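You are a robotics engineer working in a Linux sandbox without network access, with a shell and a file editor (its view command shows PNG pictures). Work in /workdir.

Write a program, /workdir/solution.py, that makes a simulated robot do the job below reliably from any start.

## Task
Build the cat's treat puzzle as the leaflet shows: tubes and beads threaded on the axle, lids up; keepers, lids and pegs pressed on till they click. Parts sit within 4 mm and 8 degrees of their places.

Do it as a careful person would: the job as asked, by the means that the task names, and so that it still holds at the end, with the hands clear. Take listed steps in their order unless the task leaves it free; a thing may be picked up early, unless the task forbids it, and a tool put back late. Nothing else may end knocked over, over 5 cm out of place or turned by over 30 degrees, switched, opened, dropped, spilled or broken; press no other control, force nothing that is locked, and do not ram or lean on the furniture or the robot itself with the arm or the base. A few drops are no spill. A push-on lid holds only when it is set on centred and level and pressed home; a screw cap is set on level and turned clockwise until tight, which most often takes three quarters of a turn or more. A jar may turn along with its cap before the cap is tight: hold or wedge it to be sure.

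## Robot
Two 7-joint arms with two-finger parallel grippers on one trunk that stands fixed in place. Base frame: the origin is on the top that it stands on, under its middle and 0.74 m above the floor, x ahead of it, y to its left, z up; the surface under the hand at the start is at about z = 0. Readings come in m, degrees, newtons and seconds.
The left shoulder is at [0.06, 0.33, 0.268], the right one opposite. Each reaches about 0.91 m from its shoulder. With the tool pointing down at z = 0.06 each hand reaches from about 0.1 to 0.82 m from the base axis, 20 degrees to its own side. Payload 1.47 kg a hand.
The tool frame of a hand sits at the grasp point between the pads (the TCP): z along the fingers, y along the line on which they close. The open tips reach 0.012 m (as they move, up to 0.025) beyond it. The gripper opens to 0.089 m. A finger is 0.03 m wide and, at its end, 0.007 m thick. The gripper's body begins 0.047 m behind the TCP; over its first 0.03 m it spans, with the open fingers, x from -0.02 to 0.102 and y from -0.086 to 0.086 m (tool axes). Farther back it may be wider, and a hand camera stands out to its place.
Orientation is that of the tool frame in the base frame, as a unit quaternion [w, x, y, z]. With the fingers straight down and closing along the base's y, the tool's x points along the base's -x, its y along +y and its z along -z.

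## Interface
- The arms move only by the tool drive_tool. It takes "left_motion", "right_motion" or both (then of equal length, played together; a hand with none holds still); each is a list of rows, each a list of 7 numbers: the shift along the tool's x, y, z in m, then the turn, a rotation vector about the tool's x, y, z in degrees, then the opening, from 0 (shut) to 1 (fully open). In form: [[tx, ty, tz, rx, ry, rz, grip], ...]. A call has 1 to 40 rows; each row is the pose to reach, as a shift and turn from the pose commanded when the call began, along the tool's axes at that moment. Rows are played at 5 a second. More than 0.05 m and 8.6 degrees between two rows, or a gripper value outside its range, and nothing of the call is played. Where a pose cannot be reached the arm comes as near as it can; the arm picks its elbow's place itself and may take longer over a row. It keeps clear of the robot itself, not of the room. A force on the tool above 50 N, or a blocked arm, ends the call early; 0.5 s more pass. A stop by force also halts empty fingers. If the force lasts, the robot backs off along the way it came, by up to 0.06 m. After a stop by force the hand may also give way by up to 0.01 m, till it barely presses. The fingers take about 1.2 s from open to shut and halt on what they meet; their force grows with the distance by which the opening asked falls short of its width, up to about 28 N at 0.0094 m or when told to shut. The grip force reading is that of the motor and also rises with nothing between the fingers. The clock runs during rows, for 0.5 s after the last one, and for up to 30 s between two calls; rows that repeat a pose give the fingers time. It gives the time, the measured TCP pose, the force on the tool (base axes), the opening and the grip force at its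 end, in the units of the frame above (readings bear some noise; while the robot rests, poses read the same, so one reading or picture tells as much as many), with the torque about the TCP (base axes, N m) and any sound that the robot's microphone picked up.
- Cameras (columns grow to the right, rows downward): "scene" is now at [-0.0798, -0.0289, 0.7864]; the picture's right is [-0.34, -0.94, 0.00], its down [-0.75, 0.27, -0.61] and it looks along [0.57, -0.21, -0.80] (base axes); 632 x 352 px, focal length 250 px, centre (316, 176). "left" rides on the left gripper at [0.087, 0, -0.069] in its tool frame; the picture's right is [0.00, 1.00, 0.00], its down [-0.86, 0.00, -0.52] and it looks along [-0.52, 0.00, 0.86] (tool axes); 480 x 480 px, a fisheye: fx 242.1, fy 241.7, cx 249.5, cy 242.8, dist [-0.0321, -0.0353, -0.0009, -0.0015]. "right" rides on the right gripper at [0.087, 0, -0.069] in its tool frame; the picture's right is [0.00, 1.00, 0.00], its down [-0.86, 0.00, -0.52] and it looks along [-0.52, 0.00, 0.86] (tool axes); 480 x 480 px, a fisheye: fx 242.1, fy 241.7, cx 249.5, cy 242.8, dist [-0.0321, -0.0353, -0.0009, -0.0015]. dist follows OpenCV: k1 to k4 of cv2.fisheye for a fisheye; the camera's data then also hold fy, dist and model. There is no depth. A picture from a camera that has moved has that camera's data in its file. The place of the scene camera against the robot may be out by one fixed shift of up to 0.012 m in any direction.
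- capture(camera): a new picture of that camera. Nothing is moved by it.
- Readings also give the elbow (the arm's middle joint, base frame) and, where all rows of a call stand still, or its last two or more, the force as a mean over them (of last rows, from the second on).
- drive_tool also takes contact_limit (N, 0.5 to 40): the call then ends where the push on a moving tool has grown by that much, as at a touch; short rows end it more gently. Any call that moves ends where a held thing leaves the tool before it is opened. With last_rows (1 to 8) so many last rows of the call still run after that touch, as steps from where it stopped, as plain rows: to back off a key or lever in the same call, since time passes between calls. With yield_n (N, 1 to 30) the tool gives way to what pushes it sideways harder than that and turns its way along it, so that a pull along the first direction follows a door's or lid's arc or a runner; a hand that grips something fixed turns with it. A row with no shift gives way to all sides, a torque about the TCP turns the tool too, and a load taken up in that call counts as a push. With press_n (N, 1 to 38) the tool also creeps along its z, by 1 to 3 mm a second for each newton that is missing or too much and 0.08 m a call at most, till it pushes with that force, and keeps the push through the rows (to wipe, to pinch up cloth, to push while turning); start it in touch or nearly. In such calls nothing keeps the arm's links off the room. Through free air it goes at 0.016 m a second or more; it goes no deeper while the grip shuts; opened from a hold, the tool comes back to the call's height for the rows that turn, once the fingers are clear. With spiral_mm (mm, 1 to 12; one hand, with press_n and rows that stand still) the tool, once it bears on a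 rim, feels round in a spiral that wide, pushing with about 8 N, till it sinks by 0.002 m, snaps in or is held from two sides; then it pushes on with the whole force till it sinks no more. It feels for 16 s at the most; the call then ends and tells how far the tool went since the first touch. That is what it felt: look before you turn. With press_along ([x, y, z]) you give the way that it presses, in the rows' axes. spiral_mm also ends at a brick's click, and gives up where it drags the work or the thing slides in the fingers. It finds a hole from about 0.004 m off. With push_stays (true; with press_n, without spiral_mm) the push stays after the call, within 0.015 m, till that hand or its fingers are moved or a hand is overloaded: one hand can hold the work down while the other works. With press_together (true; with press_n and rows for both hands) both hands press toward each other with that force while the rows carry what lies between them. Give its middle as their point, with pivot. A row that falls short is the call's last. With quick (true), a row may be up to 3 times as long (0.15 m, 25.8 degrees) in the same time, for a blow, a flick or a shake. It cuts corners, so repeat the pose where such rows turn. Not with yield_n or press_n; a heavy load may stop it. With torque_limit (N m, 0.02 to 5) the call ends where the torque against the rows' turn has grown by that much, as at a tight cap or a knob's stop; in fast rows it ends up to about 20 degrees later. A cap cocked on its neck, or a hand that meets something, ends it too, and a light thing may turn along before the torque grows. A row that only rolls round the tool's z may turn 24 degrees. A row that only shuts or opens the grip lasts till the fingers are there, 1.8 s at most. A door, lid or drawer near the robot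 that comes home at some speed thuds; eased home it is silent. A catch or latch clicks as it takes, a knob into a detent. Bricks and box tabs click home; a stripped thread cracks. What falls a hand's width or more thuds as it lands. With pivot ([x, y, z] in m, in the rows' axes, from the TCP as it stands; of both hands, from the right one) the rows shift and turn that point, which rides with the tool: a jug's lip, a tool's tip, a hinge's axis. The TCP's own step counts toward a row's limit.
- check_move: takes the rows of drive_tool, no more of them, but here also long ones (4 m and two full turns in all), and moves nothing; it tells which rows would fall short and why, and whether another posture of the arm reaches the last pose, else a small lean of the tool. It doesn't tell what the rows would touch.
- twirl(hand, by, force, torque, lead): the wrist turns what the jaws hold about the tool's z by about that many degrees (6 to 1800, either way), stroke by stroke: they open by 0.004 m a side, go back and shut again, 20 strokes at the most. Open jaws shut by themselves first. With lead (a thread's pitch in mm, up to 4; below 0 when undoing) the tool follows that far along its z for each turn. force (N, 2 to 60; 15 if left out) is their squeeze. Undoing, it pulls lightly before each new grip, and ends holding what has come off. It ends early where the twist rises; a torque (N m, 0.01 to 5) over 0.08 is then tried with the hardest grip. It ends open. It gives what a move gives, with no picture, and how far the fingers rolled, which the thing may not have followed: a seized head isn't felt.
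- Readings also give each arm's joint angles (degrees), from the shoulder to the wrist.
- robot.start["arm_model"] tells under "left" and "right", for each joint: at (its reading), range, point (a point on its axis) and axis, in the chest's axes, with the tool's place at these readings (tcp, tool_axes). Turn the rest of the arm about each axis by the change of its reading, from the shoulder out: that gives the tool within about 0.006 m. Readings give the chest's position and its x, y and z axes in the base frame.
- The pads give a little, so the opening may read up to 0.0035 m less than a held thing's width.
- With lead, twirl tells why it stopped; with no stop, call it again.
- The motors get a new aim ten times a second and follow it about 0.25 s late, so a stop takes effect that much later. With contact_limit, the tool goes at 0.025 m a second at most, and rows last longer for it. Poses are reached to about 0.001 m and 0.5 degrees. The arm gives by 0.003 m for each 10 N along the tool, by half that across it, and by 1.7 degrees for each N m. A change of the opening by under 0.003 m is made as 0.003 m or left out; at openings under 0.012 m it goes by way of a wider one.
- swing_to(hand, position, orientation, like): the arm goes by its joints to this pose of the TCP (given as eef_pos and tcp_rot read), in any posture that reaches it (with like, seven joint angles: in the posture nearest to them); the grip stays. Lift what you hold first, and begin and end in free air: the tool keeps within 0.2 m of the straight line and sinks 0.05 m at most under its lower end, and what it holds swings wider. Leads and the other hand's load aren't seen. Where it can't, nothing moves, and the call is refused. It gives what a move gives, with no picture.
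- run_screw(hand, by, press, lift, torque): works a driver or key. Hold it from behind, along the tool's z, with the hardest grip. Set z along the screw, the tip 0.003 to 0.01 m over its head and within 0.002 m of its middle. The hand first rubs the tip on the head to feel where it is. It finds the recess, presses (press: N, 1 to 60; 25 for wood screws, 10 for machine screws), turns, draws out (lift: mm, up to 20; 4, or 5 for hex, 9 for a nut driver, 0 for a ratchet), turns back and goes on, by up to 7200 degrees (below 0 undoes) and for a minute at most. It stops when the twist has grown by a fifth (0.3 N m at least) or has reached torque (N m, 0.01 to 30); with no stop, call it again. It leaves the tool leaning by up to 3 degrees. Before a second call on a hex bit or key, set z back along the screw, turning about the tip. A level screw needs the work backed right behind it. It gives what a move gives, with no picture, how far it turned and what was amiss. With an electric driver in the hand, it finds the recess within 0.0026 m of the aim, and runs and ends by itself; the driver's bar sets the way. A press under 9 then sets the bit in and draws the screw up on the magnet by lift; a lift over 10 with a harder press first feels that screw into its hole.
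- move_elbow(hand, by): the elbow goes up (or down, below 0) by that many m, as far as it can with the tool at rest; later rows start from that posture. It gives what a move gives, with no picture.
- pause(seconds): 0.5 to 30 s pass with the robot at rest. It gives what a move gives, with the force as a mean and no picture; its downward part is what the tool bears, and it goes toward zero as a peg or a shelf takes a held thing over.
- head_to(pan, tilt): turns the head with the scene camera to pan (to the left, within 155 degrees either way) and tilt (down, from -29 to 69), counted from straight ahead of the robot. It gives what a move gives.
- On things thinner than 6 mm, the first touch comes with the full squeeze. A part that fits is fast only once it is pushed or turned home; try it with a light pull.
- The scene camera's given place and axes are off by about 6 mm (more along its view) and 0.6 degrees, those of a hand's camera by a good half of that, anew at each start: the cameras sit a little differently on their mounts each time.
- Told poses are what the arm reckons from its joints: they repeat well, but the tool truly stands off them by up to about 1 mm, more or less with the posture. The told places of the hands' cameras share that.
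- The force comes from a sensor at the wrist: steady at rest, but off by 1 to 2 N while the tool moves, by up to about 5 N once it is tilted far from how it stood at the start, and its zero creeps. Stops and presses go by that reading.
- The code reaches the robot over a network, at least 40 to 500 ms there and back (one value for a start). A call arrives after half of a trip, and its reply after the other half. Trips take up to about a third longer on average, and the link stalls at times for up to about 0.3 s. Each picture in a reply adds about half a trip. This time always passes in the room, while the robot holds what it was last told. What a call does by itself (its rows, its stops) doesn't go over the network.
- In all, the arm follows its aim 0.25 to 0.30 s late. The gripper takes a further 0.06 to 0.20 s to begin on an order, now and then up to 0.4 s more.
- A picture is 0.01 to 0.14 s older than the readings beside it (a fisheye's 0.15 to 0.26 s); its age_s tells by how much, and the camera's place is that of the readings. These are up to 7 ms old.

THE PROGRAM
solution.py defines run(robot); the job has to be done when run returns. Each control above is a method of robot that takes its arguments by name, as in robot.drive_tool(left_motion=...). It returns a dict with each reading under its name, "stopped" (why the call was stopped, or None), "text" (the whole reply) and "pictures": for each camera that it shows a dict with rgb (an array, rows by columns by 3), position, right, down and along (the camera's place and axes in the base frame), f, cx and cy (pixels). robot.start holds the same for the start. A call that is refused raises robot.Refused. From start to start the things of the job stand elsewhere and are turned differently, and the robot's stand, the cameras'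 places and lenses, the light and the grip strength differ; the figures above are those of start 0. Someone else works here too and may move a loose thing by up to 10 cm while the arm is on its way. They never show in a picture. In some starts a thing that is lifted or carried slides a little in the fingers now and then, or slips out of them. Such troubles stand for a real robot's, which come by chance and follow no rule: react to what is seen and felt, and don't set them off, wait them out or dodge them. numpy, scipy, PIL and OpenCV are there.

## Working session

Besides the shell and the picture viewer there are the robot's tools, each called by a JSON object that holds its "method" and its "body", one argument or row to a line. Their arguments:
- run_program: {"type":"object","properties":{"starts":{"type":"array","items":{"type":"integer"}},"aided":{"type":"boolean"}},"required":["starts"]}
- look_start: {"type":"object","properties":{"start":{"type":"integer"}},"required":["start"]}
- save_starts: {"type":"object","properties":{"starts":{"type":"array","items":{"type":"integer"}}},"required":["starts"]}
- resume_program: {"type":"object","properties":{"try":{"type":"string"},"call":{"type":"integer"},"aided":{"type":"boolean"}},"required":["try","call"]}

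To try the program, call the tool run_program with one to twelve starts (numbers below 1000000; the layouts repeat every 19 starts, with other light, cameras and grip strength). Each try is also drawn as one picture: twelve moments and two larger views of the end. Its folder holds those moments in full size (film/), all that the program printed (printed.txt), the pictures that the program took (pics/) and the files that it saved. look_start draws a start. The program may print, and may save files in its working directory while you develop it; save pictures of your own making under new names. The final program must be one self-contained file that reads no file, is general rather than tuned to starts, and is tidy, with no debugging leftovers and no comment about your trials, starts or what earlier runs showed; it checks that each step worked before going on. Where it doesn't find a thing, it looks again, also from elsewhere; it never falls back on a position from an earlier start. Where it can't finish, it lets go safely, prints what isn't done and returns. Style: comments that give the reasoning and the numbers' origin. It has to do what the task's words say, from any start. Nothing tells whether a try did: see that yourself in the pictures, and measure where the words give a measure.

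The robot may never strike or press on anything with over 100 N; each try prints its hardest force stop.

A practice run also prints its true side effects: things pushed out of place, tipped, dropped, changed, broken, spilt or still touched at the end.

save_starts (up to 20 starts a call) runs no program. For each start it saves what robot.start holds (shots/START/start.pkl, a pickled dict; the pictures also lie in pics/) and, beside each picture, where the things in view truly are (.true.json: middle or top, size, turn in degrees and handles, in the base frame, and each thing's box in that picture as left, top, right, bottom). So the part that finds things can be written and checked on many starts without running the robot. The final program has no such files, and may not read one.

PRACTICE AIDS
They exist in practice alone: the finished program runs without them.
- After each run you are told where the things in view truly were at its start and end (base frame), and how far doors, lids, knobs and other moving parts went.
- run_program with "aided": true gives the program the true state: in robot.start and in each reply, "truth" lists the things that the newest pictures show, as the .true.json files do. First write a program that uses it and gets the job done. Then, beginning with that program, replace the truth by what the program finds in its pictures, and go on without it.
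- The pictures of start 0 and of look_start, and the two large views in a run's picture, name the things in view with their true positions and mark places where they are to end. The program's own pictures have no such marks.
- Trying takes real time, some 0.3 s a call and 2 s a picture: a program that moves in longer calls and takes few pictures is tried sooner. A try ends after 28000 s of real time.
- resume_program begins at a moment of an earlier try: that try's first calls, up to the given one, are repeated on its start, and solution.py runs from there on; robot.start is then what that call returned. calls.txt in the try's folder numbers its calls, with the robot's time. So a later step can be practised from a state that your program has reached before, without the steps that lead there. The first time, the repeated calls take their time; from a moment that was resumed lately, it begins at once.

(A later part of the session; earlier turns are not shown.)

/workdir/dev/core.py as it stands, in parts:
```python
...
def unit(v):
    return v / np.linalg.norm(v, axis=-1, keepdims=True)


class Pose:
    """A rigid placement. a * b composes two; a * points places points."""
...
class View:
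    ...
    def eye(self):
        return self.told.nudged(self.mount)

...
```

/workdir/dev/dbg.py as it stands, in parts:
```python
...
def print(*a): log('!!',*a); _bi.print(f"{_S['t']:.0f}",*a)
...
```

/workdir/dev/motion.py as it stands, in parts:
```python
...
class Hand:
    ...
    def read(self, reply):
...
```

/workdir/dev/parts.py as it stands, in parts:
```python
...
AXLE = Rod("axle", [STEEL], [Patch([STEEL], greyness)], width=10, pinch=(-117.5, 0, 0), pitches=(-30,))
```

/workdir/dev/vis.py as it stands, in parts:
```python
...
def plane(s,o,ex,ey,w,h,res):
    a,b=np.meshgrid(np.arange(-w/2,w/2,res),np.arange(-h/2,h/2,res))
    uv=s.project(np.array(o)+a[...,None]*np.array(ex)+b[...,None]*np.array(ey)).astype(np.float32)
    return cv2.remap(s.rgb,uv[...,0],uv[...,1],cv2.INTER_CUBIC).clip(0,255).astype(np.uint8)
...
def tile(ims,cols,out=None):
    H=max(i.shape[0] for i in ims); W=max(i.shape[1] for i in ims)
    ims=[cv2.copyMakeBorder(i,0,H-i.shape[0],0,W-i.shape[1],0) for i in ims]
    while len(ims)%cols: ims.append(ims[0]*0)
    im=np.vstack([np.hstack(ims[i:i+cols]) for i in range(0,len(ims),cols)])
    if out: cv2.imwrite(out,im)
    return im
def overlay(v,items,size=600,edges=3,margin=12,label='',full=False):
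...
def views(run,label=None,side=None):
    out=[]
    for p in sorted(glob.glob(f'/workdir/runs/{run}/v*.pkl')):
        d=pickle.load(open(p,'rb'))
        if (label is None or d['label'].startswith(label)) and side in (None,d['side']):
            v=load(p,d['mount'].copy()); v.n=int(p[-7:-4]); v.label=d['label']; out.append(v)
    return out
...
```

```bash
cd /workdir/runs; grep -v "fit check_load" 011_start5/log.txt | cut -c1-190 | sed -n 176,260p; for s in 14 15 18; do echo ==== $s; grep -v "fit check_load" 011_start$s/log.txt | cut -c1-170 | grep -E "CAL|BENCH|STEP|touch|load|sight_axle |rod|truth [a-z]|!!|check purple|grip" | head -70; done
```

```text
   370 c185     fit sight_axle axle d [-0.9 -0.7 -0.8] [ 0.3  0.1 -0. ] m 0.44 vs truth [-0.   0.9 -0.6 -0.1] tip [334.1 189.1  65.9]
   372 c187   pic 40 r approach<take<thread_tube
   372 c187     fit check purple tube d [ 0.1 -0.   0. ] [0.  0.  0.3] m 0.63 vs truth [ 1.1 -1.4  0.  -0. ]
   377 c189     touch close_on<take<thread_t short 0.0 [345.2 140.   56. ] F [-1.7  0.   0.8]
   379 c190     grip 0.000 w 0.04 F [-1.9 -0.4  0.9] J [ 55  24   1 120  34  27 -80]
   382 c193   pic 41 r thread<thread_tube
   382 c193       truth purple treat tube [0.342, 0.145, 0.044] yaw 100.0 tilt 0
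   382 c193     load purple tube slid [0. 0. 0.] refit [ 2.  -8.3  4.7] m 0.30 vs truth [ 0.3 -1.4  0.2 -0. ]
   386 c196      steer [340.  159.4  57.2] lag [-0.8 -0.2 -0.4] F [-1.9 -0.1  0.7] M [-0.1 -2.8 -1. ] FL [-0.6 -0.1  0.2]
   387 c197      steer [340.  161.9  56.4] lag [-1.7  2.3  0.4] F [-0.8 -4.   0.8] M [ 0.3 -2.5 -0.9] FL [-2.   3.6 -0.3]
   389 c198      steer [339.3 159.8  56.8] lag [-0.1 -0.6  0. ] F [-1.4  0.1  0.7] M [-0.3 -2.3 -0.6] FL [-0.9 -0.6  0.3]
   390 c199      steer [338.1 159.1  56.6] lag [-0.7 -0.2  0.2] F [-1.4  0.1  0.6] M [-0.3 -2.1 -0.7] FL [-1.  -0.5  0.3]
   391 c200      steer [338.2 161.8  56.5] lag [-1.6  2.   0.3] F [-0.5 -3.9  0.7] M [ 0.4 -2.  -1. ] FL [-1.6  3.8  0.2]
   393 c201      steer [337.6 159.3  57.1] lag [-0.2 -0.4 -0.3] F [-1.5  0.   0.4] M [-0.2 -2.2 -0.8] FL [-0.3 -0.1 -0.1]
   394 c202      steer [338.6 158.9  58. ] lag [-0.3  0.2  0.4] F [-1.3  0.   0.2] M [-0.2 -2.  -0.7] FL [-0.2 -0.2 -0.1]
   396 c203      steer [337.8 164.   58.4] lag [-0.4  0.  -0. ] F [-1.2  0.4  0.8] M [-0.3 -2.3 -0.8] FL [-0.7 -0.7 -0.5]
   397 c204      steer [337.8 166.   58.1] lag [-0.8  0.5  0.3] F [-1.   0.   0.4] M [-0.1 -2.  -0.7] FL [-0.6 -0.6 -0.5]
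   398 c205      steer [337.4 169.2  58.9] lag [-0.8 -0.3 -0.5] F [-1.4 -0.1  0. ] M [ 0.1 -2.2 -0.8] FL [-0.4 -0.3 -0.1]
   399 c206      steer [335.7 176.7  58.1] lag [-0.4 -0.   0. ] F [-1.5  0.   0.6] M [-0.1 -2.6 -1. ] FL [-0.8 -0.5 -0.3]
   401 c207      steer [334.5 184.6  57.8] lag [-0.4 -0.2  0.2] F [-1.   0.3  0.4] M [-0.5 -2.  -0.7] FL [-0.8 -0.5 -0.4]
   402 c208      steer [333.  192.1  57.8] lag [-0.   0.1  0.1] F [-1.3  0.   0.3] M [ 0.1 -2.4 -0.8] FL [-0.9 -0.4 -0.5]
   404 c209      steer [332.6 200.3  58.3] lag [-0.8 -0.4 -0.7] F [-1.6  0.   0.2] M [-0.2 -2.4 -0.8] FL [-0.7 -0.2  0.1]
   405 c210      steer [331.3 207.5  57.6] lag [-0.8  0.1 -0.3] F [-1.7  0.2  0.3] M [-0.5 -2.7 -0.9] FL [-0.7 -0.2 -0.2]
   406 c211      steer [330.  215.1  57.3] lag [-0.8  0.2 -0.3] F [-1.6  0.1  0.4] M [-0.4 -2.5 -0.8] FL [-0.8 -0.3 -0.1]
   408 c212      steer [328.7 223.5  57.4] lag [-0.8 -0.4 -0.6] F [-1.6  0.   0.4] M [-0.3 -2.6 -0.9] FL [-0.7 -0.2 -0.1]
   409 c213      steer [327.3 231.2  56.9] lag [-0.7 -0.4 -0.4] F [-1.6  0.1  0.2] M [-0.4 -2.5 -0.8] FL [-0.6 -0.4  0.1]
   411 c214      steer [326.  238.6  57.1] lag [-0.6 -0.1 -0.6] F [-1.6  0.   0.4] M [-0.4 -2.4 -0.9] FL [-0.6 -0.4  0.3]
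   412 c215      steer [324.9 246.7  57.3] lag [-0.8 -0.4 -0.8] F [-1.6  0.2 -0.4] M [-0.7 -2.2 -0.6] FL [-0.3 -0.2  0.4]
   414 c216      steer [323.5 254.1  56.9] lag [-0.7 -0.1 -0.4] F [-1.9  0.   0. ] M [-0.6 -2.5 -0.7] FL [ 0.  -0.4  0.5]
   415 c217      steer [322.  261.9  56.7] lag [-0.5 -0.2 -0.2] F [-1.9 -0.2 -0.3] M [-0.3 -2.9 -0.9] FL [-0.4 -0.1  0.6]
   416 c218      steer [322.  262.4  56.5] lag [ 0.  -0.5  0.2] F [-2.3  0.4 -0.7] M [-2.2 -2.5  1. ] FL [ 0.5 -0.2  0.6]
   418 c219     grip 0.052 w 0.0514 F [-1.5  0.5  0.8] J [ 68  37  -4 100  27  29 -57]
   420 c220 STEP 11 thread_bead
   422 c222   pic 42 r sight_axle<thread_bead
   422 c222       truth purple treat tube [0.323, 0.26, 0.044] yaw 100.0 tilt 0
   424 c224   pic 43 r sight_axle<thread_bead
   424 c224     fit sight_axle purple tube d [ 0.1 -2.7  0. ] [ 0.   0.  -0.5] m 0.66 vs truth [-0.2 -0.9  0.  -0.6]
   424 c224     fit sight_axle axle d [ 0.2  0.4 -1.8] [ 0.6  0.1 -0.1] m 0.32 vs truth [ 0.2  1.3 -0.4 -0.2] tip [334.1 189.5  63. ]
   424 c224 !! thread_bead: the axle's tip is not to be seen
   427 c226   pic 44 r sight_axle<thread_bead
   429 c228   pic 45 r sight_axle<thread_bead
   429 c228     fit sight_axle purple tube d [ 0.6 -1.5  0. ] [ 0.   0.  -0.1] m 0.60 vs truth [ 0.4 -1.5  0.  -0.7]
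   429 c228     fit sight_axle axle d [ 0.6  0.4 -1.5] [ 0.9  0.2 -0.1] m 0.31 vs truth [ 0.6  1.3 -0.1 -0.2] tip [334.6 189.5  62.5]
   429 c228 !! thread_bead: the axle's tip is not to be seen
   432 c230   pic 46 r sight_axle<thread_bead
   434 c232   pic 47 r sight_axle<thread_bead
   434 c232       truth purple treat tube [0.323, 0.257, 0.044] yaw 100.0 tilt 0
   434 c232     fit sight_axle purple tube d [-0.2 -1.3  0. ] [0.  0.  0.8] m 0.65 vs truth [ 0.2 -0.7  0.   0.1]
   434 c232     fit sight_axle axle d [ 0.1  0.6 -1.6] [ 1.1  0.2 -0.1] m 0.32 vs truth [ 0.1  1.4 -0.1 -0.2] tip [334.1 189.6  62.1]
   434 c232 !! thread_bead: the axle's tip is not to be seen
   436 c234   pic 48 r sight_axle<thread_bead
   439 c236   pic 49 r sight_axle<thread_bead
   439 c236     fit sight_axle purple tube d [ 0.2 -0.6  0. ] [0.  0.  0.1] m 0.65 vs truth [ 0.4 -0.4  0.   0.2]
   439 c236     fit sight_axle axle d [ 0.4  0.6 -1.6] [ 1.1  0.2 -0.2] m 0.31 vs truth [ 0.4  1.4 -0.1 -0.3] tip [334.1 189.6  62. ]
   439 c236 !! thread_bead: the axle's tip is not to be seen
   439 c236 !! Not done: thread_bead
   444 c237    HEARD  thud drive<move<travel
   449 c238 !! end 238 calls 49 pics
==== 14
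     7 c2 STEP 1 calibrate right
    30 c14  CAL right [ 0.9  6.1 -1.6  2.8 -0.6 -2.4] vs truth [-1.3  0.6 -0.5  0.1]
    30 c14 STEP 2 survey right  
    44 c22 STEP 3 calibrate left
    71 c35  CAL left [ 3.8  0.2  0.1 -6.9  0.8 -3.7] vs truth [ 0.6  1.4 -0.5  0.1]
    71 c35 STEP 4 survey left  
    77 c39 STEP 5 lay_out_bench
    86 c41  BENCH [340. 240.   0.] 0.06599999999999999
    96 c47 STEP 6 fit_upright
   107 c53     touch close_on<fit_upright short 0.2 [ 524.1 -583.9  108.2] F [ 0.3  0.7 -0.2]
   109 c54     grip 0.000 w 0.0161 F [ 0.2  0.4 -0.1] J [ 19  30 -53 112  30  53 -50]
   114 c56       truth upright [0.453, -0.047, 0.137] yaw -73.0 tilt 0
   114 c56     load upright slid [-0.8  1.9  0.4] refit [-0.1 -0.   0. ] m 0.95 vs truth [-1.5  0.7 -0.   0. ]
   122 c59    STOP stopped in row 18 (right hand): the force on the tool changed by as mu None drive<touch<lower<fit_upright
   122 c59     touch lower<fit_upright short 2.5 [449.1 -50.8 115.4] F [-0.8  0.4  0.5]
   123 c60     grip 0.030 w 0.03 F [-0.2  0.3  0. ] J [ 72  12 -37 125  10  45  12]
   125 c62       truth upright [0.451, -0.05, 0.079] yaw -73.0 tilt 0
   125 c62 STEP 7 fit_upright
   138 c69     touch close_on<fit_upright short -0.2 [ 443.6 -583.5  107.8] F [-0.2  0.3 -0.1]
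   140 c70     grip 0.000 w 0.0161 F [-0.2  0.2 -0.2] J [-17   8 -17 129   3  43 -36]
   144 c72       truth upright [0.517, -0.269, 0.137] yaw 107.0 tilt 0
   144 c72     load upright slid [-0.1  2.5 -4.7] refit [ 0.6  0.2 -1.6] m 0.85 vs truth [-1.   1.1 -5.   0. ]
   151 c75     touch lower<fit_upright short 1.0 [ 515.1 -270.6  118.4] F [0.4 3.1 0.1]
   153 c76     grip 0.030 w 0.03 F [0.  0.4 0.2] J [  4   7   4 128  -2  45  -8]
   155 c78       truth upright [0.517, -0.27, 0.079] yaw 107.0 tilt 0
   155 c78 STEP 8 stand_ready left 
   163 c81     fit check purple tube d [-0.5 -0.5 -0. ] [0.  0.  1.4] m 0.95 vs truth [0.2 1.8 0.  1.5]
   168 c83     touch close_on<take<bring<st short -0.1 [684.8 161.8  63.9] F [ 0.1 -0.1  0. ]
   170 c84     grip 0.000 w 0.04 F [ 0.1 -0.1  0. ] J [  7  46  12  79 -10  56 112]
   179 c86    STOP stopped in row 16 (left hand): the force on the tool changed by as muc None drive<touch<set_down<bring<stand_ready
   179 c86     touch set_down<bring<stand_r short 3.7 [349.7 191.   55.7] F [-0.1  0.1  0.4]
   181 c87     grip 0.058 w 0.0583 F [-0.1 -0.2  0. ] J [  5  -8  22 159   6  29 121]
   183 c88 STEP 9 present_axle
   188 c90       truth purple treat tube [0.349, 0.19, 0.044] yaw 98.0 tilt 0
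   188 c90     rod m 1.42 vs truth [2.7 1.3 0.  0.4]
   191 c92     touch close_on<take<present_ short 0.2 [469.8  80.5  38.7] F [-0.1 -0.1  0. ]
   193 c93     grip 0.000 w 0.01 F [-0.1 -0.4  0.2] J [ 10  17  21 136 -89  20 113]
   207 c98       truth axle [0.319, 0.358, 0.065] yaw -80.0 tilt 1
   207 c98       truth maze peg [0.455, -0.408, 0.03] yaw 90.0 tilt 0
   207 c98       truth maze peg [0.495, -0.46, 0.03] yaw 90.0 tilt 0
   210 c100     fit sight_axle axle d [-4.3  5.3 -1.8] [ 1.5  0.3 -0.6] m 0.38 vs truth [-2.8  2.8 -2.8 -0.7] tip [335.2 244.9  60.5]
   210 c100 !! present_axle: the axle's tip is not to be seen
   215 c104     fit sight_axle axle d [-3.9  4.9 -2.2] [ 0.8  0.1 -0.5] m 0.41 vs truth [-2.4  2.5 -2.3 -0.7] tip [335.6 244.5  61.5]
   216 c105 STEP 10 thread_tube purple tube 
   218 c107       truth axle [0.323, 0.354, 0.067] yaw -80.0 tilt 2
   220 c109     fit sight_axle purple tube d [-1.9 -1.8  0. ] [ 0.   0.  -1.7] m 0.70 vs truth [-1.2 -0.8  0.   0.3]
   220 c109     fit sight_axle axle d [ 0.5 -0.8  0.9] [0.7 0.1 0. ] m 0.42 vs truth [-3.   2.  -1.4 -0.1] tip [340.1 240.2  66.2]
   223 c111     fit check purple tube d [ 0.1 -0.1  0. ] [0.  0.  0.3] m 0.68 vs truth [-1.1 -0.9  0.   0.6]
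   228 c113     touch close_on<take<thread_t short -0.2 [348.  189.1  55.8] F [0.  0.3 0.2]
   230 c114     grip 0.000 w 0.04 F [0.1 0.2 0.4] J [ 43  30  17 114  13  23 -54]
   233 c117       truth purple treat tube [0.349, 0.196, 0.045] yaw 100.0 tilt 0
   233 c117     load purple tube slid [0. 0. 0.] refit [-0.6 -4.6  2.8] m 0.32 vs truth [-0.7 -0.7  0.3  0.1]
   305 c170     grip 0.052 w 0.0516 F [ 0.2  0.1 -0.1] J [ 56  46  11  86   7  33 -42]
   307 c171 STEP 11 thread_bead
   309 c173       truth purple treat tube [0.33, 0.313, 0.045] yaw 100.0 tilt 1
   312 c175     fit sight_axle purple tube d [-1.9 -0.2  0. ] [0.  0.  0.9] m 0.75 vs truth [-2.1 -1.3 -1.   0.7]
   312 c175     fit sight_axle axle d [ 0.7 -1.4  0.3] [ 2.   0.4 -0.5] m 0.33 vs truth [-2.2  1.6  1.  -0.6] tip [339.9 238.8  62.3]
   312 c175 !! thread_bead: the axle's tip is not to be seen
   316 c179     fit sight_axle purple tube d [-0.1  0.8  0. ] [0.  0.  1.5] m 0.77 vs truth [-2.2 -0.5 -1.   2.2]
   316 c179     fit sight_axle axle d [ 0.  -1.  -1.8] [ 1.3  0.2 -0.1] m 0.30 vs truth [-2.9  2.  -1.2 -0.2] tip [340.  239.2  61.7]
   316 c179 !! thread_bead: the axle's tip is not to be seen
   321 c183     fit sight_axle purple tube d [ 0.2 -0.3  0. ] [0.  0.  0.1] m 0.72 vs truth [-1.   0.2  0.   2.3]
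   321 c183     fit sight_axle axle d [ 0.5 -0.9 -0.8] [ 2.   0.3 -0.3] m 0.33 vs truth [-2.5  2.1 -0.2 -0.4] tip [340.1 239.3  61.3]
   321 c183 !! thread_bead: the axle's tip is not to be seen
   326 c187     fit sight_axle purple tube d [ 0.1 -0.2  0. ] [ 0.   0.  -0.6] m 0.78 vs truth [-1.9 -0.   0.   1.7]
   326 c187     fit sight_axle axle d [ 0.3 -1.  -1.9] [ 1.4  0.3 -0. ] m 0.30 vs truth [-2.6  2.  -1.3 -0.2] tip [340.4 239.2  61.3]
   326 c187 !! thread_bead: the axle's tip is not to be seen
   326 c187 !! Not done: thread_bead
   337 c189 !! end 189 calls 47 pics
==== 15
     7 c2 STEP 1 calibrate right
    31 c14  CAL right [-0.7  1.   8.4 -0.2 -0.3 -3.3] vs truth [-0.1  0.9 -0.5  0.1]
    31 c14 STEP 2 survey right  
    39 c18 STEP 3 calibrate left
    72 c32  CAL left [-2.1  4.4  8.1  0.1 -2.3  0.1] vs truth [-0.5  1.6 -0.5  0.3]
    72 c32 STEP 4 survey left  
    77 c36 STEP 5 lay_out_bench
    87 c38  BENCH [331. 192.   0.] 0.007999999999999998
    97 c44 STEP 6 fit_upright
   109 c50     touch close_on<fit_upright short 0.2 [ 526.5 -633.8  108.2] F [-0.1  0.  -0.1]
   111 c51     grip 0.000 w 0.0158 F [-0.3 -0.2  0.1] J [ 106  -33 -133  104  -29   56  -14]
   117 c53       truth upright [0.449, -0.079, 0.134] yaw -86.0 tilt 0
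   117 c53     load upright slid [ 0.3  1.2 -0.4] refit [0.1 0.  3.7] m 0.82 vs truth [ 1.5  1.4 -0.2  0.2]
   124 c56    STOP stopped in row 17 (right hand): the force on the tool changed by as mu None drive<touch<lower<fit_upright
   124 c56     touch lower<fit_upright short 2.0 [451.3 -81.2 115.7] F [ 0.4 -0.2  0.7]
   126 c57     grip 0.030 w 0.03 F [-0.2  0.   0. ] J [102  25 -73 126  31  51   6]
   128 c59       truth upright [0.45, -0.082, 0.079] yaw -86.0 tilt 0
   128 c59 STEP 7 fit_upright
   140 c65     touch close_on<fit_upright short -0.5 [ 445.4 -634.   107.5] F [-0.5  0.1 -0.1]
   142 c66     grip 0.000 w 0.0158 F [-0.3  0.   0.2] J [ 102  -17 -138  122  -16   46  -26]
   146 c68       truth upright [0.467, -0.311, 0.137] yaw 94.0 tilt 0
   146 c68     load upright slid [ 1.9  1.8 -2.6] refit [ 0.5  0.  -0.2] m 0.81 vs truth [ 1.7  1.5 -2.9  0.2]
   151 c71    STOP stopped in row 8 (right hand): the force on the tool changed by as muc None drive<touch<lower<fit_upright
   151 c71     touch lower<fit_upright short 21.6 [ 468.  -310.5  136.7] F [0.8 0.5 0. ]
   158 c74     touch lower<fit_upright short -0.0 [ 469.  -309.8  115. ] F [-0.1  0.  -0.3]
   160 c75     grip 0.030 w 0.03 F [-0.1  0.2  0.2] J [ 106    5 -103  138    6   43   -5]
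   162 c77       truth upright [0.468, -0.311, 0.079] yaw 94.0 tilt 0
   162 c77 STEP 8 stand_ready left 
   170 c80     fit check purple tube d [0.3 0.2 0. ] [ 0.  0. -0.] m 0.96 vs truth [-0.7  1.5  0.  -0.5]
   175 c82     touch close_on<take<bring<st short -0.3 [650.2 101.8  63.7] F [-0.1  0.3  0.4]
   177 c83     grip 0.000 w 0.0399 F [-0.3  0.4  0.5] J [ 25  42  -6  84   5  54 100]
   186 c85    STOP stopped in row 16 (left hand): the force on the tool changed by as muc None drive<touch<set_down<bring<stand_ready
   186 c85     touch set_down<bring<stand_r short 4.1 [340.1 142.8  56. ] F [-0.3  0.3  0.7]
   188 c86     grip 0.058 w 0.0584 F [-0.3  0.1  0.3] J [ 33  -5   1 156   0  29 135]
   190 c87 STEP 9 present_axle
   195 c89       truth purple treat tube [0.341, 0.141, 0.044] yaw 101.0 tilt 0
   195 c89     rod m 1.35 vs truth [16.8 -0.2  0.   0.2]
   197 c91     rod m 1.41 vs truth [5.1 2.1 0.  0.2]
   200 c93     rod m 1.41 vs truth [0.8 2.  0.  0.2]
   203 c95     touch close_on<take<present_ short -0.4 [424.1  51.8  38.1] F [0.2 0.  0.6]
   205 c96     grip 0.000 w 0.0099 F [ 0.  -1.1  0.6] J [ 38  14  -3 140 -92  13 116]
   222 c102       truth axle [0.31, 0.308, 0.064] yaw -80.0 tilt 1
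   222 c102       truth maze peg [0.455, -0.458, 0.03] yaw 90.0 tilt 0
   222 c102       truth maze peg [0.495, -0.51, 0.03] yaw 90.0 tilt 0
   224 c104     fit sight_axle axle d [-0.8  4.7 -2.1] [ 0.6  0.1 -0.6] m 0.39 vs truth [-0.4  4.  -1.2 -0.4] tip [329.3 196.2  63.4]
   224 c104 !! present_axle: the axle's tip is not to be seen
   230 c108     fit sight_axle axle d [-0.8  5.  -2.3] [ 1.   0.2 -0.8] m 0.42 vs truth [-0.5  4.4 -1.4 -0.5] tip [328.9 196.5  62.4]
   231 c109 STEP 10 thread_tube purple tube 
   234 c111       truth axle [0.311, 0.303, 0.066] yaw -79.0 tilt 2
   237 c114     fit sight_axle purple tube d [ 0.2 -0.2  0. ] [0.  0.  0.4] m 0.66 vs truth [-0.4  1.3  0.  -0.6]
   237 c114     fit sight_axle axle d [0.7 0.  2.4] [ 0.8  0.1 -0.2] m 0.43 vs truth [ 0.2  4.7 -0.1 -1.3] tip [331.  191.9  65.8]
   240 c116     fit check purple tube d [0. 0. 0.] [0.  0.  0.4] m 0.59 vs truth [-0.4  1.3  0.  -0.1]
   245 c118     touch close_on<take<thread_t short 0.2 [340.8 142.3  56.2] F [ 0.   0.  -0.4]
   247 c119     grip 0.000 w 0.0399 F [-0.1 -0.2 -0.3] J [ 82  26 -26 120  52  31 -85]
   250 c122       truth purple treat tube [0.339, 0.145, 0.045] yaw 100.0 tilt 0
   250 c122     load purple tube slid [0. 0. 0.] refit [ 1.9 -8.8  0.7] m 0.36 vs truth [-0.1  1.5 -0.6 -0.2]
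   288 c148     grip 0.052 w 0.0515 F [-0.1  0.  -0.5] J [ 85  40 -24  98  47  36 -69]
   290 c149 STEP 11 thread_bead
   292 c151       truth purple treat tube [0.321, 0.256, 0.044] yaw 100.0 tilt 0
   295 c153       truth purple treat tube [0.321, 0.252, 0.044] yaw 101.0 tilt 0
   295 c153     fit sight_axle purple tube d [ 1.5 -8.4  0. ] [0.  0.  4.4] m 0.53 vs truth [-1.4  3.7  0.   3.1]
   295 c153     fit sight_axle axle d [-0.2 -0.1 -2.8] [0.2 0.  0.3] m 0.33 vs truth [ 0.1  4.6 -1.  -1. ] tip [331.5 191.9  62.5]
   295 c153 !! thread_bead: the axle's tip is not to be seen
   298 c155       truth purple treat tube [0.322, 0.249, 0.044] yaw 101.0 tilt 0
   300 c157       truth purple treat tube [0.323, 0.246, 0.044] yaw 101.0 tilt 0
   300 c157     fit sight_axle purple tube d [ 1.7 -7.  -0. ] [0.  0.  0.1] m 0.58 vs truth [-1.7  2.7  0.   3.2]
   300 c157     fit sight_axle axle d [ 0.3 -0.2 -2.4] [0.3 0.1 0.4] m 0.27 vs truth [-0.5  4.5 -0.6 -0.9] tip [332.2 191.8  62.6]
   300 c157 !! thread_bead: the axle's tip is not to be seen
   303 c159       truth purple treat tube [0.323, 0.243, 0.044] yaw 101.0 tilt 0
   305 c161       truth purple treat tube [0.324, 0.239, 0.044] yaw 101.0 tilt 0
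==== 18
     7 c2 STEP 1 calibrate right
    34 c14  CAL right [ 1.1  3.3  3.4 -7.6  0.4  0.5] vs truth [-0.2 -0.5 -0.5  0.4]
    34 c14 STEP 2 survey right  
    50 c22 STEP 3 calibrate left
    82 c36  CAL left [ 1.6 -1.  -4.6  1.2 -0.9 -1.2] vs truth [ 1.1 -1.1 -0.5  0.6]
    82 c36 STEP 4 survey left  
    89 c40 STEP 5 lay_out_bench
    98 c42  BENCH [309. 190.   0.] -0.0020000000000000104
   110 c48 STEP 6 fit_upright
   123 c54     touch close_on<fit_upright short -0.4 [ 526.3 -635.4  107.6] F [-0.3 -0.3  0.1]
   125 c55     grip 0.000 w 0.016 F [0.  0.  0.1] J [ 106  -34 -133  104  -29   56  -14]
   131 c57       truth upright [0.487, -0.126, 0.134] yaw -95.0 tilt 0
   131 c57     load upright slid [0. 0. 0.] refit [ 1.4 -1.1 -0.5] m 0.83 vs truth [ 1.2  0.5 -0.   0.4]
   139 c60    STOP stopped in row 18 (right hand): the force on the tool changed by as mu None drive<touch<lower<fit_upright
   139 c60     touch lower<fit_upright short 2.1 [ 485.8 -123.8  114.8] F [ 0.8 -0.2  0. ]
   140 c61     grip 0.030 w 0.03 F [ 0.1 -0.2 -0.5] J [ 144  -21 -115  124  -26   49   49]
   142 c63       truth upright [0.485, -0.125, 0.079] yaw -94.0 tilt 0
   142 c63 STEP 7 fit_upright
   158 c70     touch close_on<fit_upright short -0.0 [ 446.3 -636.3  108. ] F [ 0.  -0.2 -0.1]
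   160 c71     grip 0.000 w 0.016 F [ 0.1  1.  -0.1] J [ -4  16 -36 121  13  46 -48]
   164 c73       truth upright [0.466, -0.355, 0.136] yaw 86.0 tilt 0
   164 c73     load upright slid [0. 0. 0.] refit [ 1.2 -0.9  0.7] m 0.88 vs truth [ 1.   0.3 -0.5 -0.2]
   172 c76    STOP stopped in row 18 (right hand): the force on the tool changed by as mu None drive<touch<lower<fit_upright
   172 c76     touch lower<fit_upright short 2.0 [ 468.3 -354.   115. ] F [0.  0.5 0.7]
   174 c77     grip 0.030 w 0.03 F [-0.2  0.3  0.2] J [ 14  -2 -18 139   0  43   2]
   176 c79       truth upright [0.467, -0.354, 0.079] yaw 85.0 tilt 0
   176 c79 STEP 8 stand_ready left 
   184 c82     fit check purple tube d [-0.5 -0.6 -0. ] [0. 0. 3.] m 0.95 vs truth [ 0.7 -0.8  0.   2.6]
   190 c84     touch close_on<take<bring<st short 0.1 [630.4 113.   64.1] F [-0.2 -0.2  0.3]
   192 c85     grip 0.000 w 0.04 F [-0.2 -0.4  0.2] J [ 30  38 -12  92   9  51 102]
   202 c87    STOP stopped in row 16 (left hand): the force on the tool changed by as muc None drive<touch<set_down<bring<stand_ready
   202 c87     touch set_down<bring<stand_r short 4.2 [318.3 140.1  56.3] F [-0.1  0.   0.3]
   204 c88     grip 0.058 w 0.0584 F [-0.2 -0.1  0. ] J [ 42  -8  -6 160  -2  28 138]
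   206 c89 STEP 9 present_axle
   211 c91       truth purple treat tube [0.318, 0.141, 0.044] yaw 97.0 tilt 0
   211 c91     rod m 1.37 vs truth [11.  -2.   0.   0.1]
   213 c93     rod m 1.39 vs truth [ 5.5 -1.4  0.   0.1]
   218 c95     touch close_on<take<present_ short 0.2 [409.3  55.9  38.7] F [-0.2  0.2 -0.5]
   220 c96     grip 0.000 w 0.0096 F [ 0.2  1.8 -0.2] J [ 44  12  -8 142 -90  13 118]
   236 c101       truth axle [0.288, 0.31, 0.065] yaw -80.0 tilt 1
   236 c101       truth maze peg [0.455, -0.458, 0.03] yaw 90.0 tilt 0
   236 c101       truth maze peg [0.495, -0.51, 0.03] yaw 90.0 tilt 0
   239 c103     fit sight_axle axle d [-2.6  7.1 -2. ] [ 1.   0.2 -0.3] m 0.32 vs truth [-1.7  2.8 -1.3 -0.3] tip [306.2 197.   62.4]
   239 c103 !! present_axle: the axle's tip is not to be seen
   245 c107     fit sight_axle axle d [-2.5  6.6 -0.4] [ 0.7  0.1 -0.3] m 0.35 vs truth [-1.6  2.3  0.3 -0.2] tip [306.3 196.5  64.6]
   245 c107 !! present_axle: the axle's tip is not to be seen
   251 c111     fit sight_axle axle d [-2.6  7.  -1.3] [ 0.7  0.1 -0.2] m 0.37 vs truth [-1.6  2.6 -0.5 -0.2] tip [306.3 196.8  63.7]
   251 c111 !! present_axle: the axle's tip is not to be seen
   256 c115     fit sight_axle axle d [-2.8  7.  -1.4] [ 0.8  0.1 -0.1] m 0.36 vs truth [-0.9  2.7 -0.7 -0.1] tip [306.2 196.9  63.4]
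   256 c115 !! present_axle: the axle's tip is not to be seen
   256 c115 !! Not done: present_axle
   268 c117 !! end 117 calls 40 pics
```

```bash
cd /workdir/dev; cat > /tmp/e.py <<'E'
exec(open('/workdir/dev/vis.py').read())
ims=[]
for run in('011_start5','011_start14','011_start15','011_start18'):
    V=views(run,'sight_axle')
    for v in V[:2]+V[2:4]:
        a=[t for t in v.d['things'] if t[0]=='axle'][0]
        ims.append(overlay(v,[(AXLE.patches[0],Pose(a[1],a[2]))],480,0,label=f'{run} {v.n}',full=True))
tile(ims,4,'/workdir/v/b.png')
E
python /tmp/e.py
```

```text
(no output)
```

View /workdir/v/b.png

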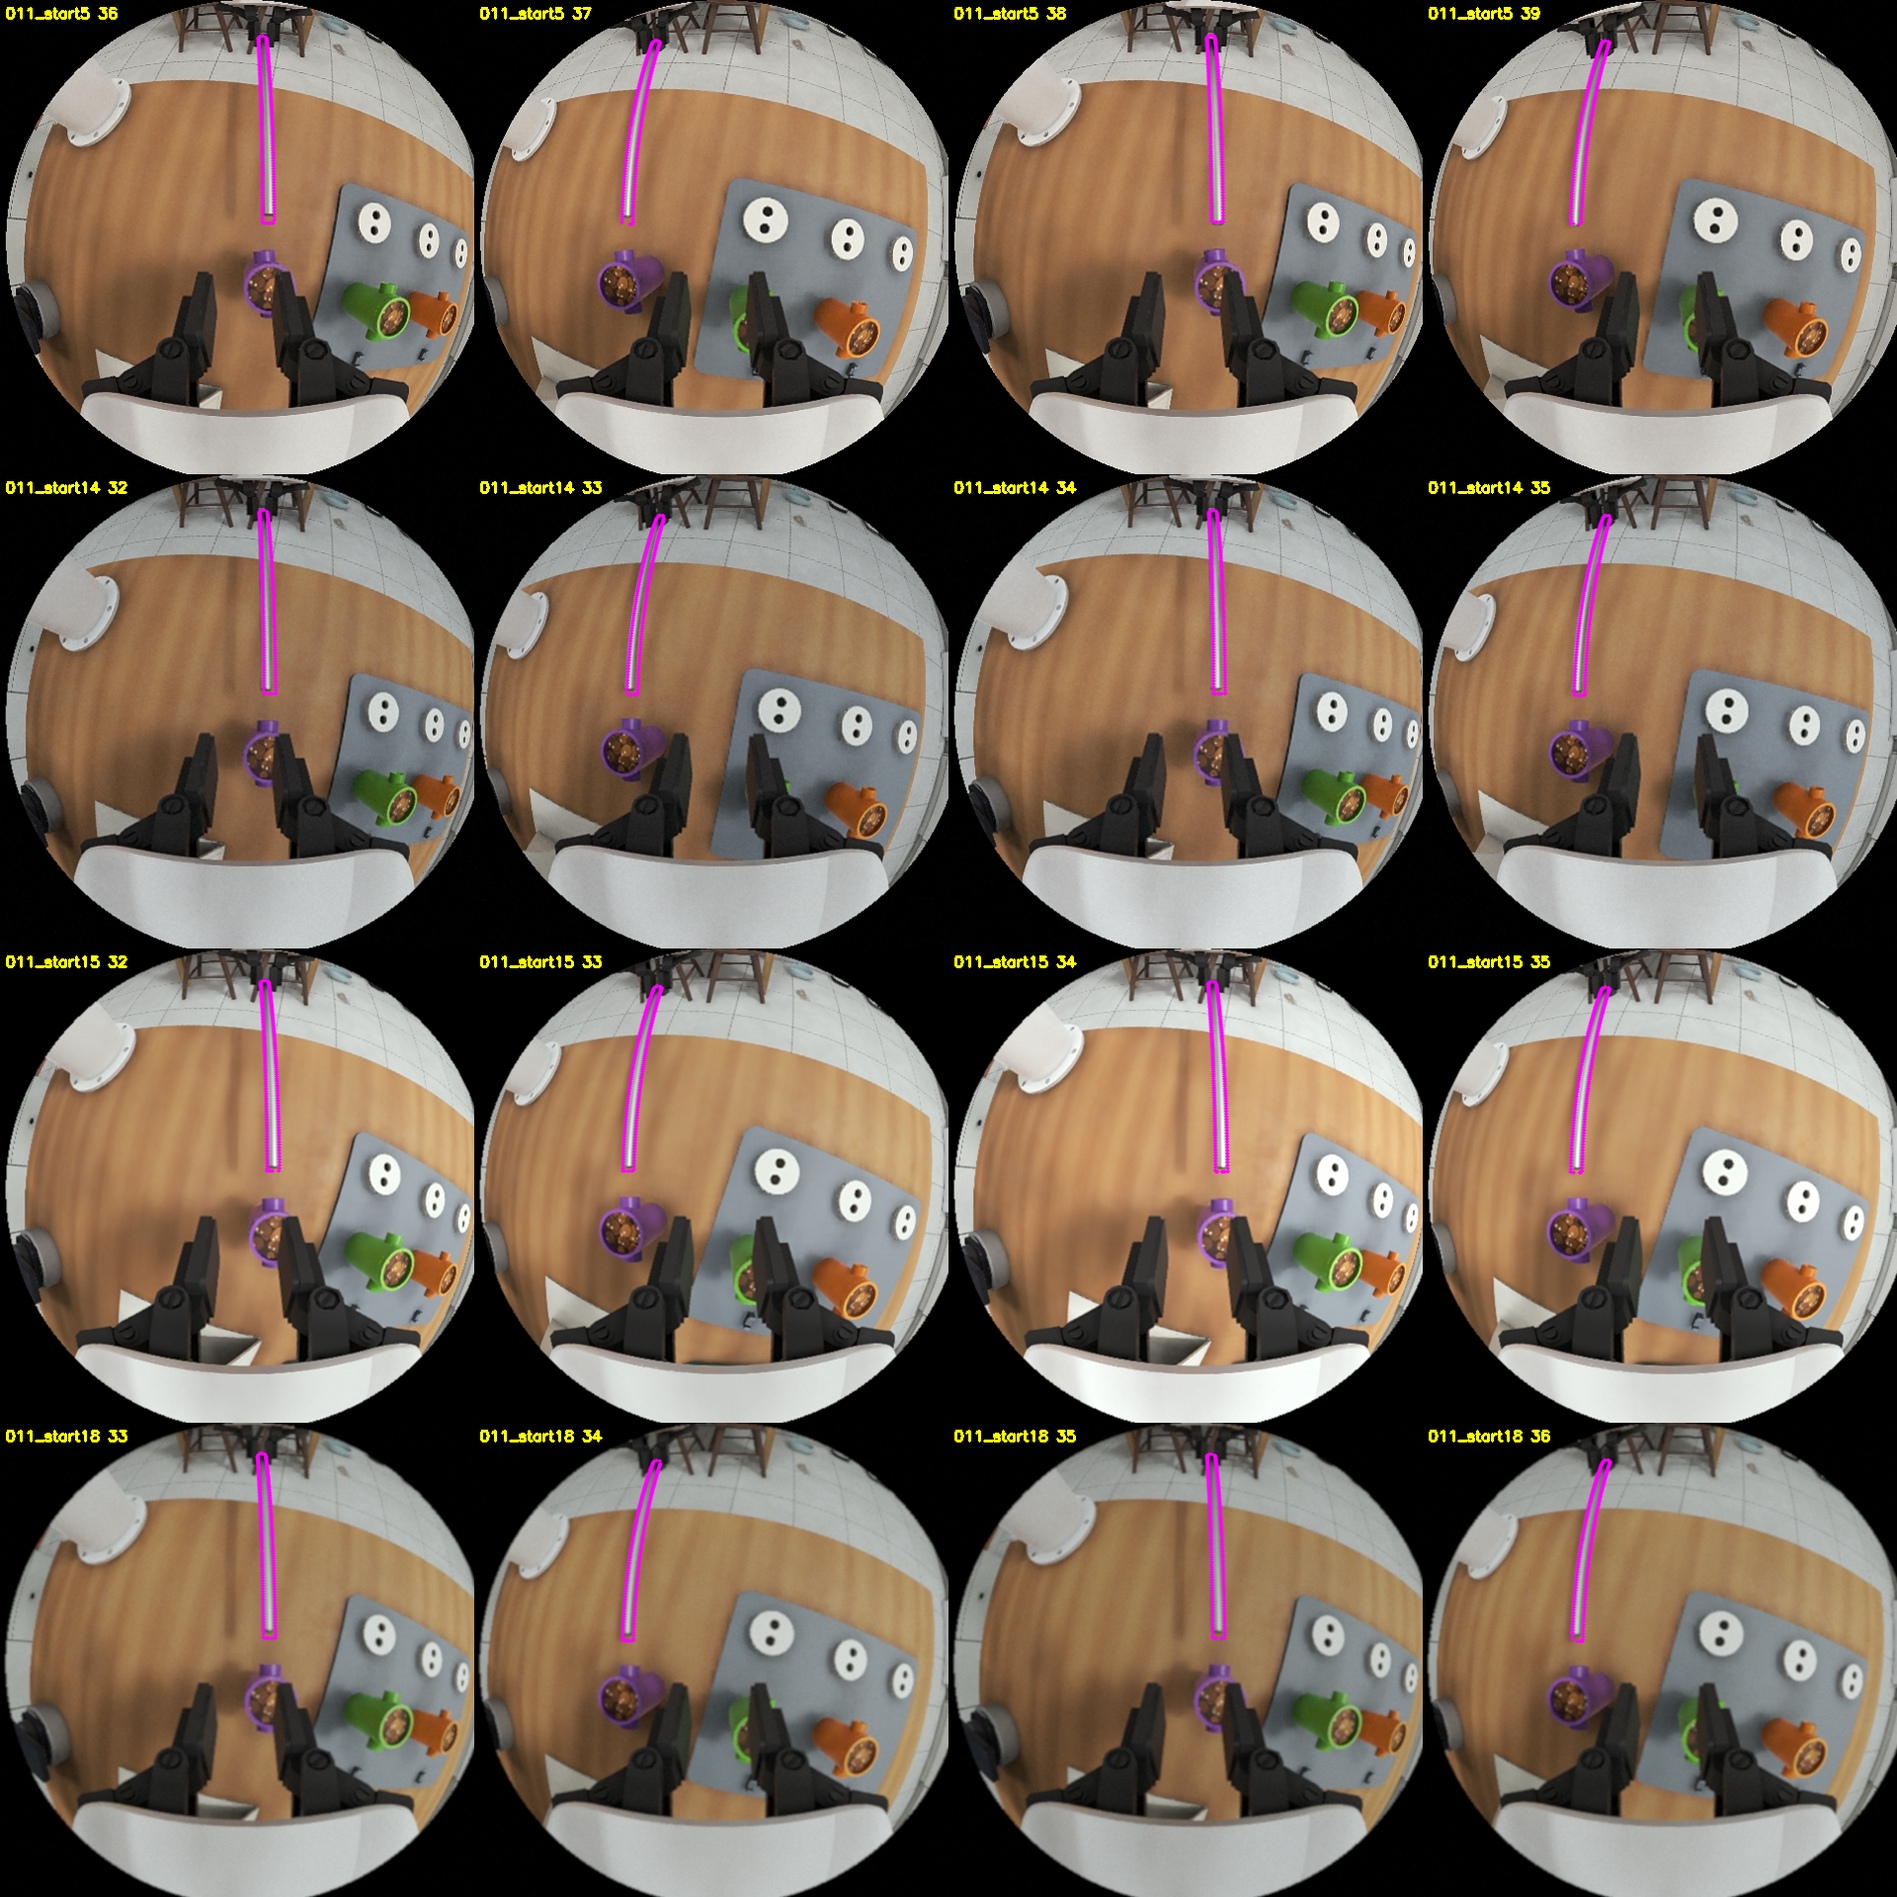

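```bash
cd /workdir/dev; cat > /tmp/e.py <<'E'
exec(open('/workdir/dev/vis.py').read())
ims=[]
for run in('011_start5','011_start14','011_start15','011_start18'):
    V=views(run,'sight_axle')
    for v in V[:2]:
        a=[t for t in v.d['things'] if t[0]=='axle'][0]; P=Pose(a[1],a[2])
        t=[t for t in v.truth if t['name']=='axle']; print(run,v.n,P.p,P.yaw,t and {k:t[0][k] for k in t[0] if k not in('name','box')})
        o=P*(0.03,0,0); ex=P.R[:,0]; ey=unit(np.cross(o-v.eye.p,ex))
        im=plane(v,o,ex,ey,0.27,0.03,0.00015)[:,:,::-1].copy()
        for s in(-1,1): 
            for x in range(0,1800,30): cv2.circle(im,(x,int(100+s*5/.15)),1,(255,0,255),-1)
        cv2.line(im,(int(900+87.5/.15),0),(int(900+87.5/.15),40),(255,0,255),1)
        ims.append(im)
tile(ims,1,'/workdir/v/b.png')
E
python /tmp/e.py
```

```text
011_start5 36 [0.3167 0.3062 0.0634] -80.25965518057464 {'centre': [0.316, 0.313, 0.063], 'size': [0.235, 0.01, 0.01], 'yaw': -80.0, 'tilt': 1, 'foot_top_z': [0.057, 0.07]}
011_start5 37 [0.3167 0.3062 0.0634] -80.25965518057464 {'centre': [0.316, 0.313, 0.063], 'size': [0.235, 0.01, 0.01], 'yaw': -80.0, 'tilt': 1, 'foot_top_z': [0.057, 0.07]}
011_start14 32 [0.3205 0.3555 0.064 ] -80.15930690678918 {'centre': [0.319, 0.358, 0.065], 'size': [0.235, 0.01, 0.01], 'yaw': -80.0, 'tilt': 1, 'foot_top_z': [0.058, 0.071]}
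011_start14 33 [0.3205 0.3555 0.064 ] -80.15930690678918 {'centre': [0.319, 0.358, 0.065], 'size': [0.235, 0.01, 0.01], 'yaw': -80.0, 'tilt': 1, 'foot_top_z': [0.058, 0.071]}
011_start15 32 [0.3104 0.3074 0.0649] -79.78732872705201 {'centre': [0.31, 0.308, 0.064], 'size': [0.235, 0.01, 0.01], 'yaw': -80.0, 'tilt': 1, 'foot_top_z': [0.058, 0.071]}
011_start15 33 [0.3104 0.3074 0.0649] -79.78732872705201 {'centre': [0.31, 0.308, 0.064], 'size': [0.235, 0.01, 0.01], 'yaw': -80.0, 'tilt': 1, 'foot_top_z': [0.058, 0.071]}
011_start18 33 [0.2889 0.3057 0.0648] -79.99460026811748 {'centre': [0.288, 0.31, 0.065], 'size': [0.235, 0.01, 0.01], 'yaw': -80.0, 'tilt': 1, 'foot_top_z': [0.058, 0.071]}
011_start18 34 [0.2889 0.3057 0.0648] -79.99460026811748 {'centre': [0.288, 0.31, 0.064], 'size': [0.235, 0.01, 0.01], 'yaw': -80.0, 'tilt': 1, 'foot_top_z': [0.058, 0.071]}
```

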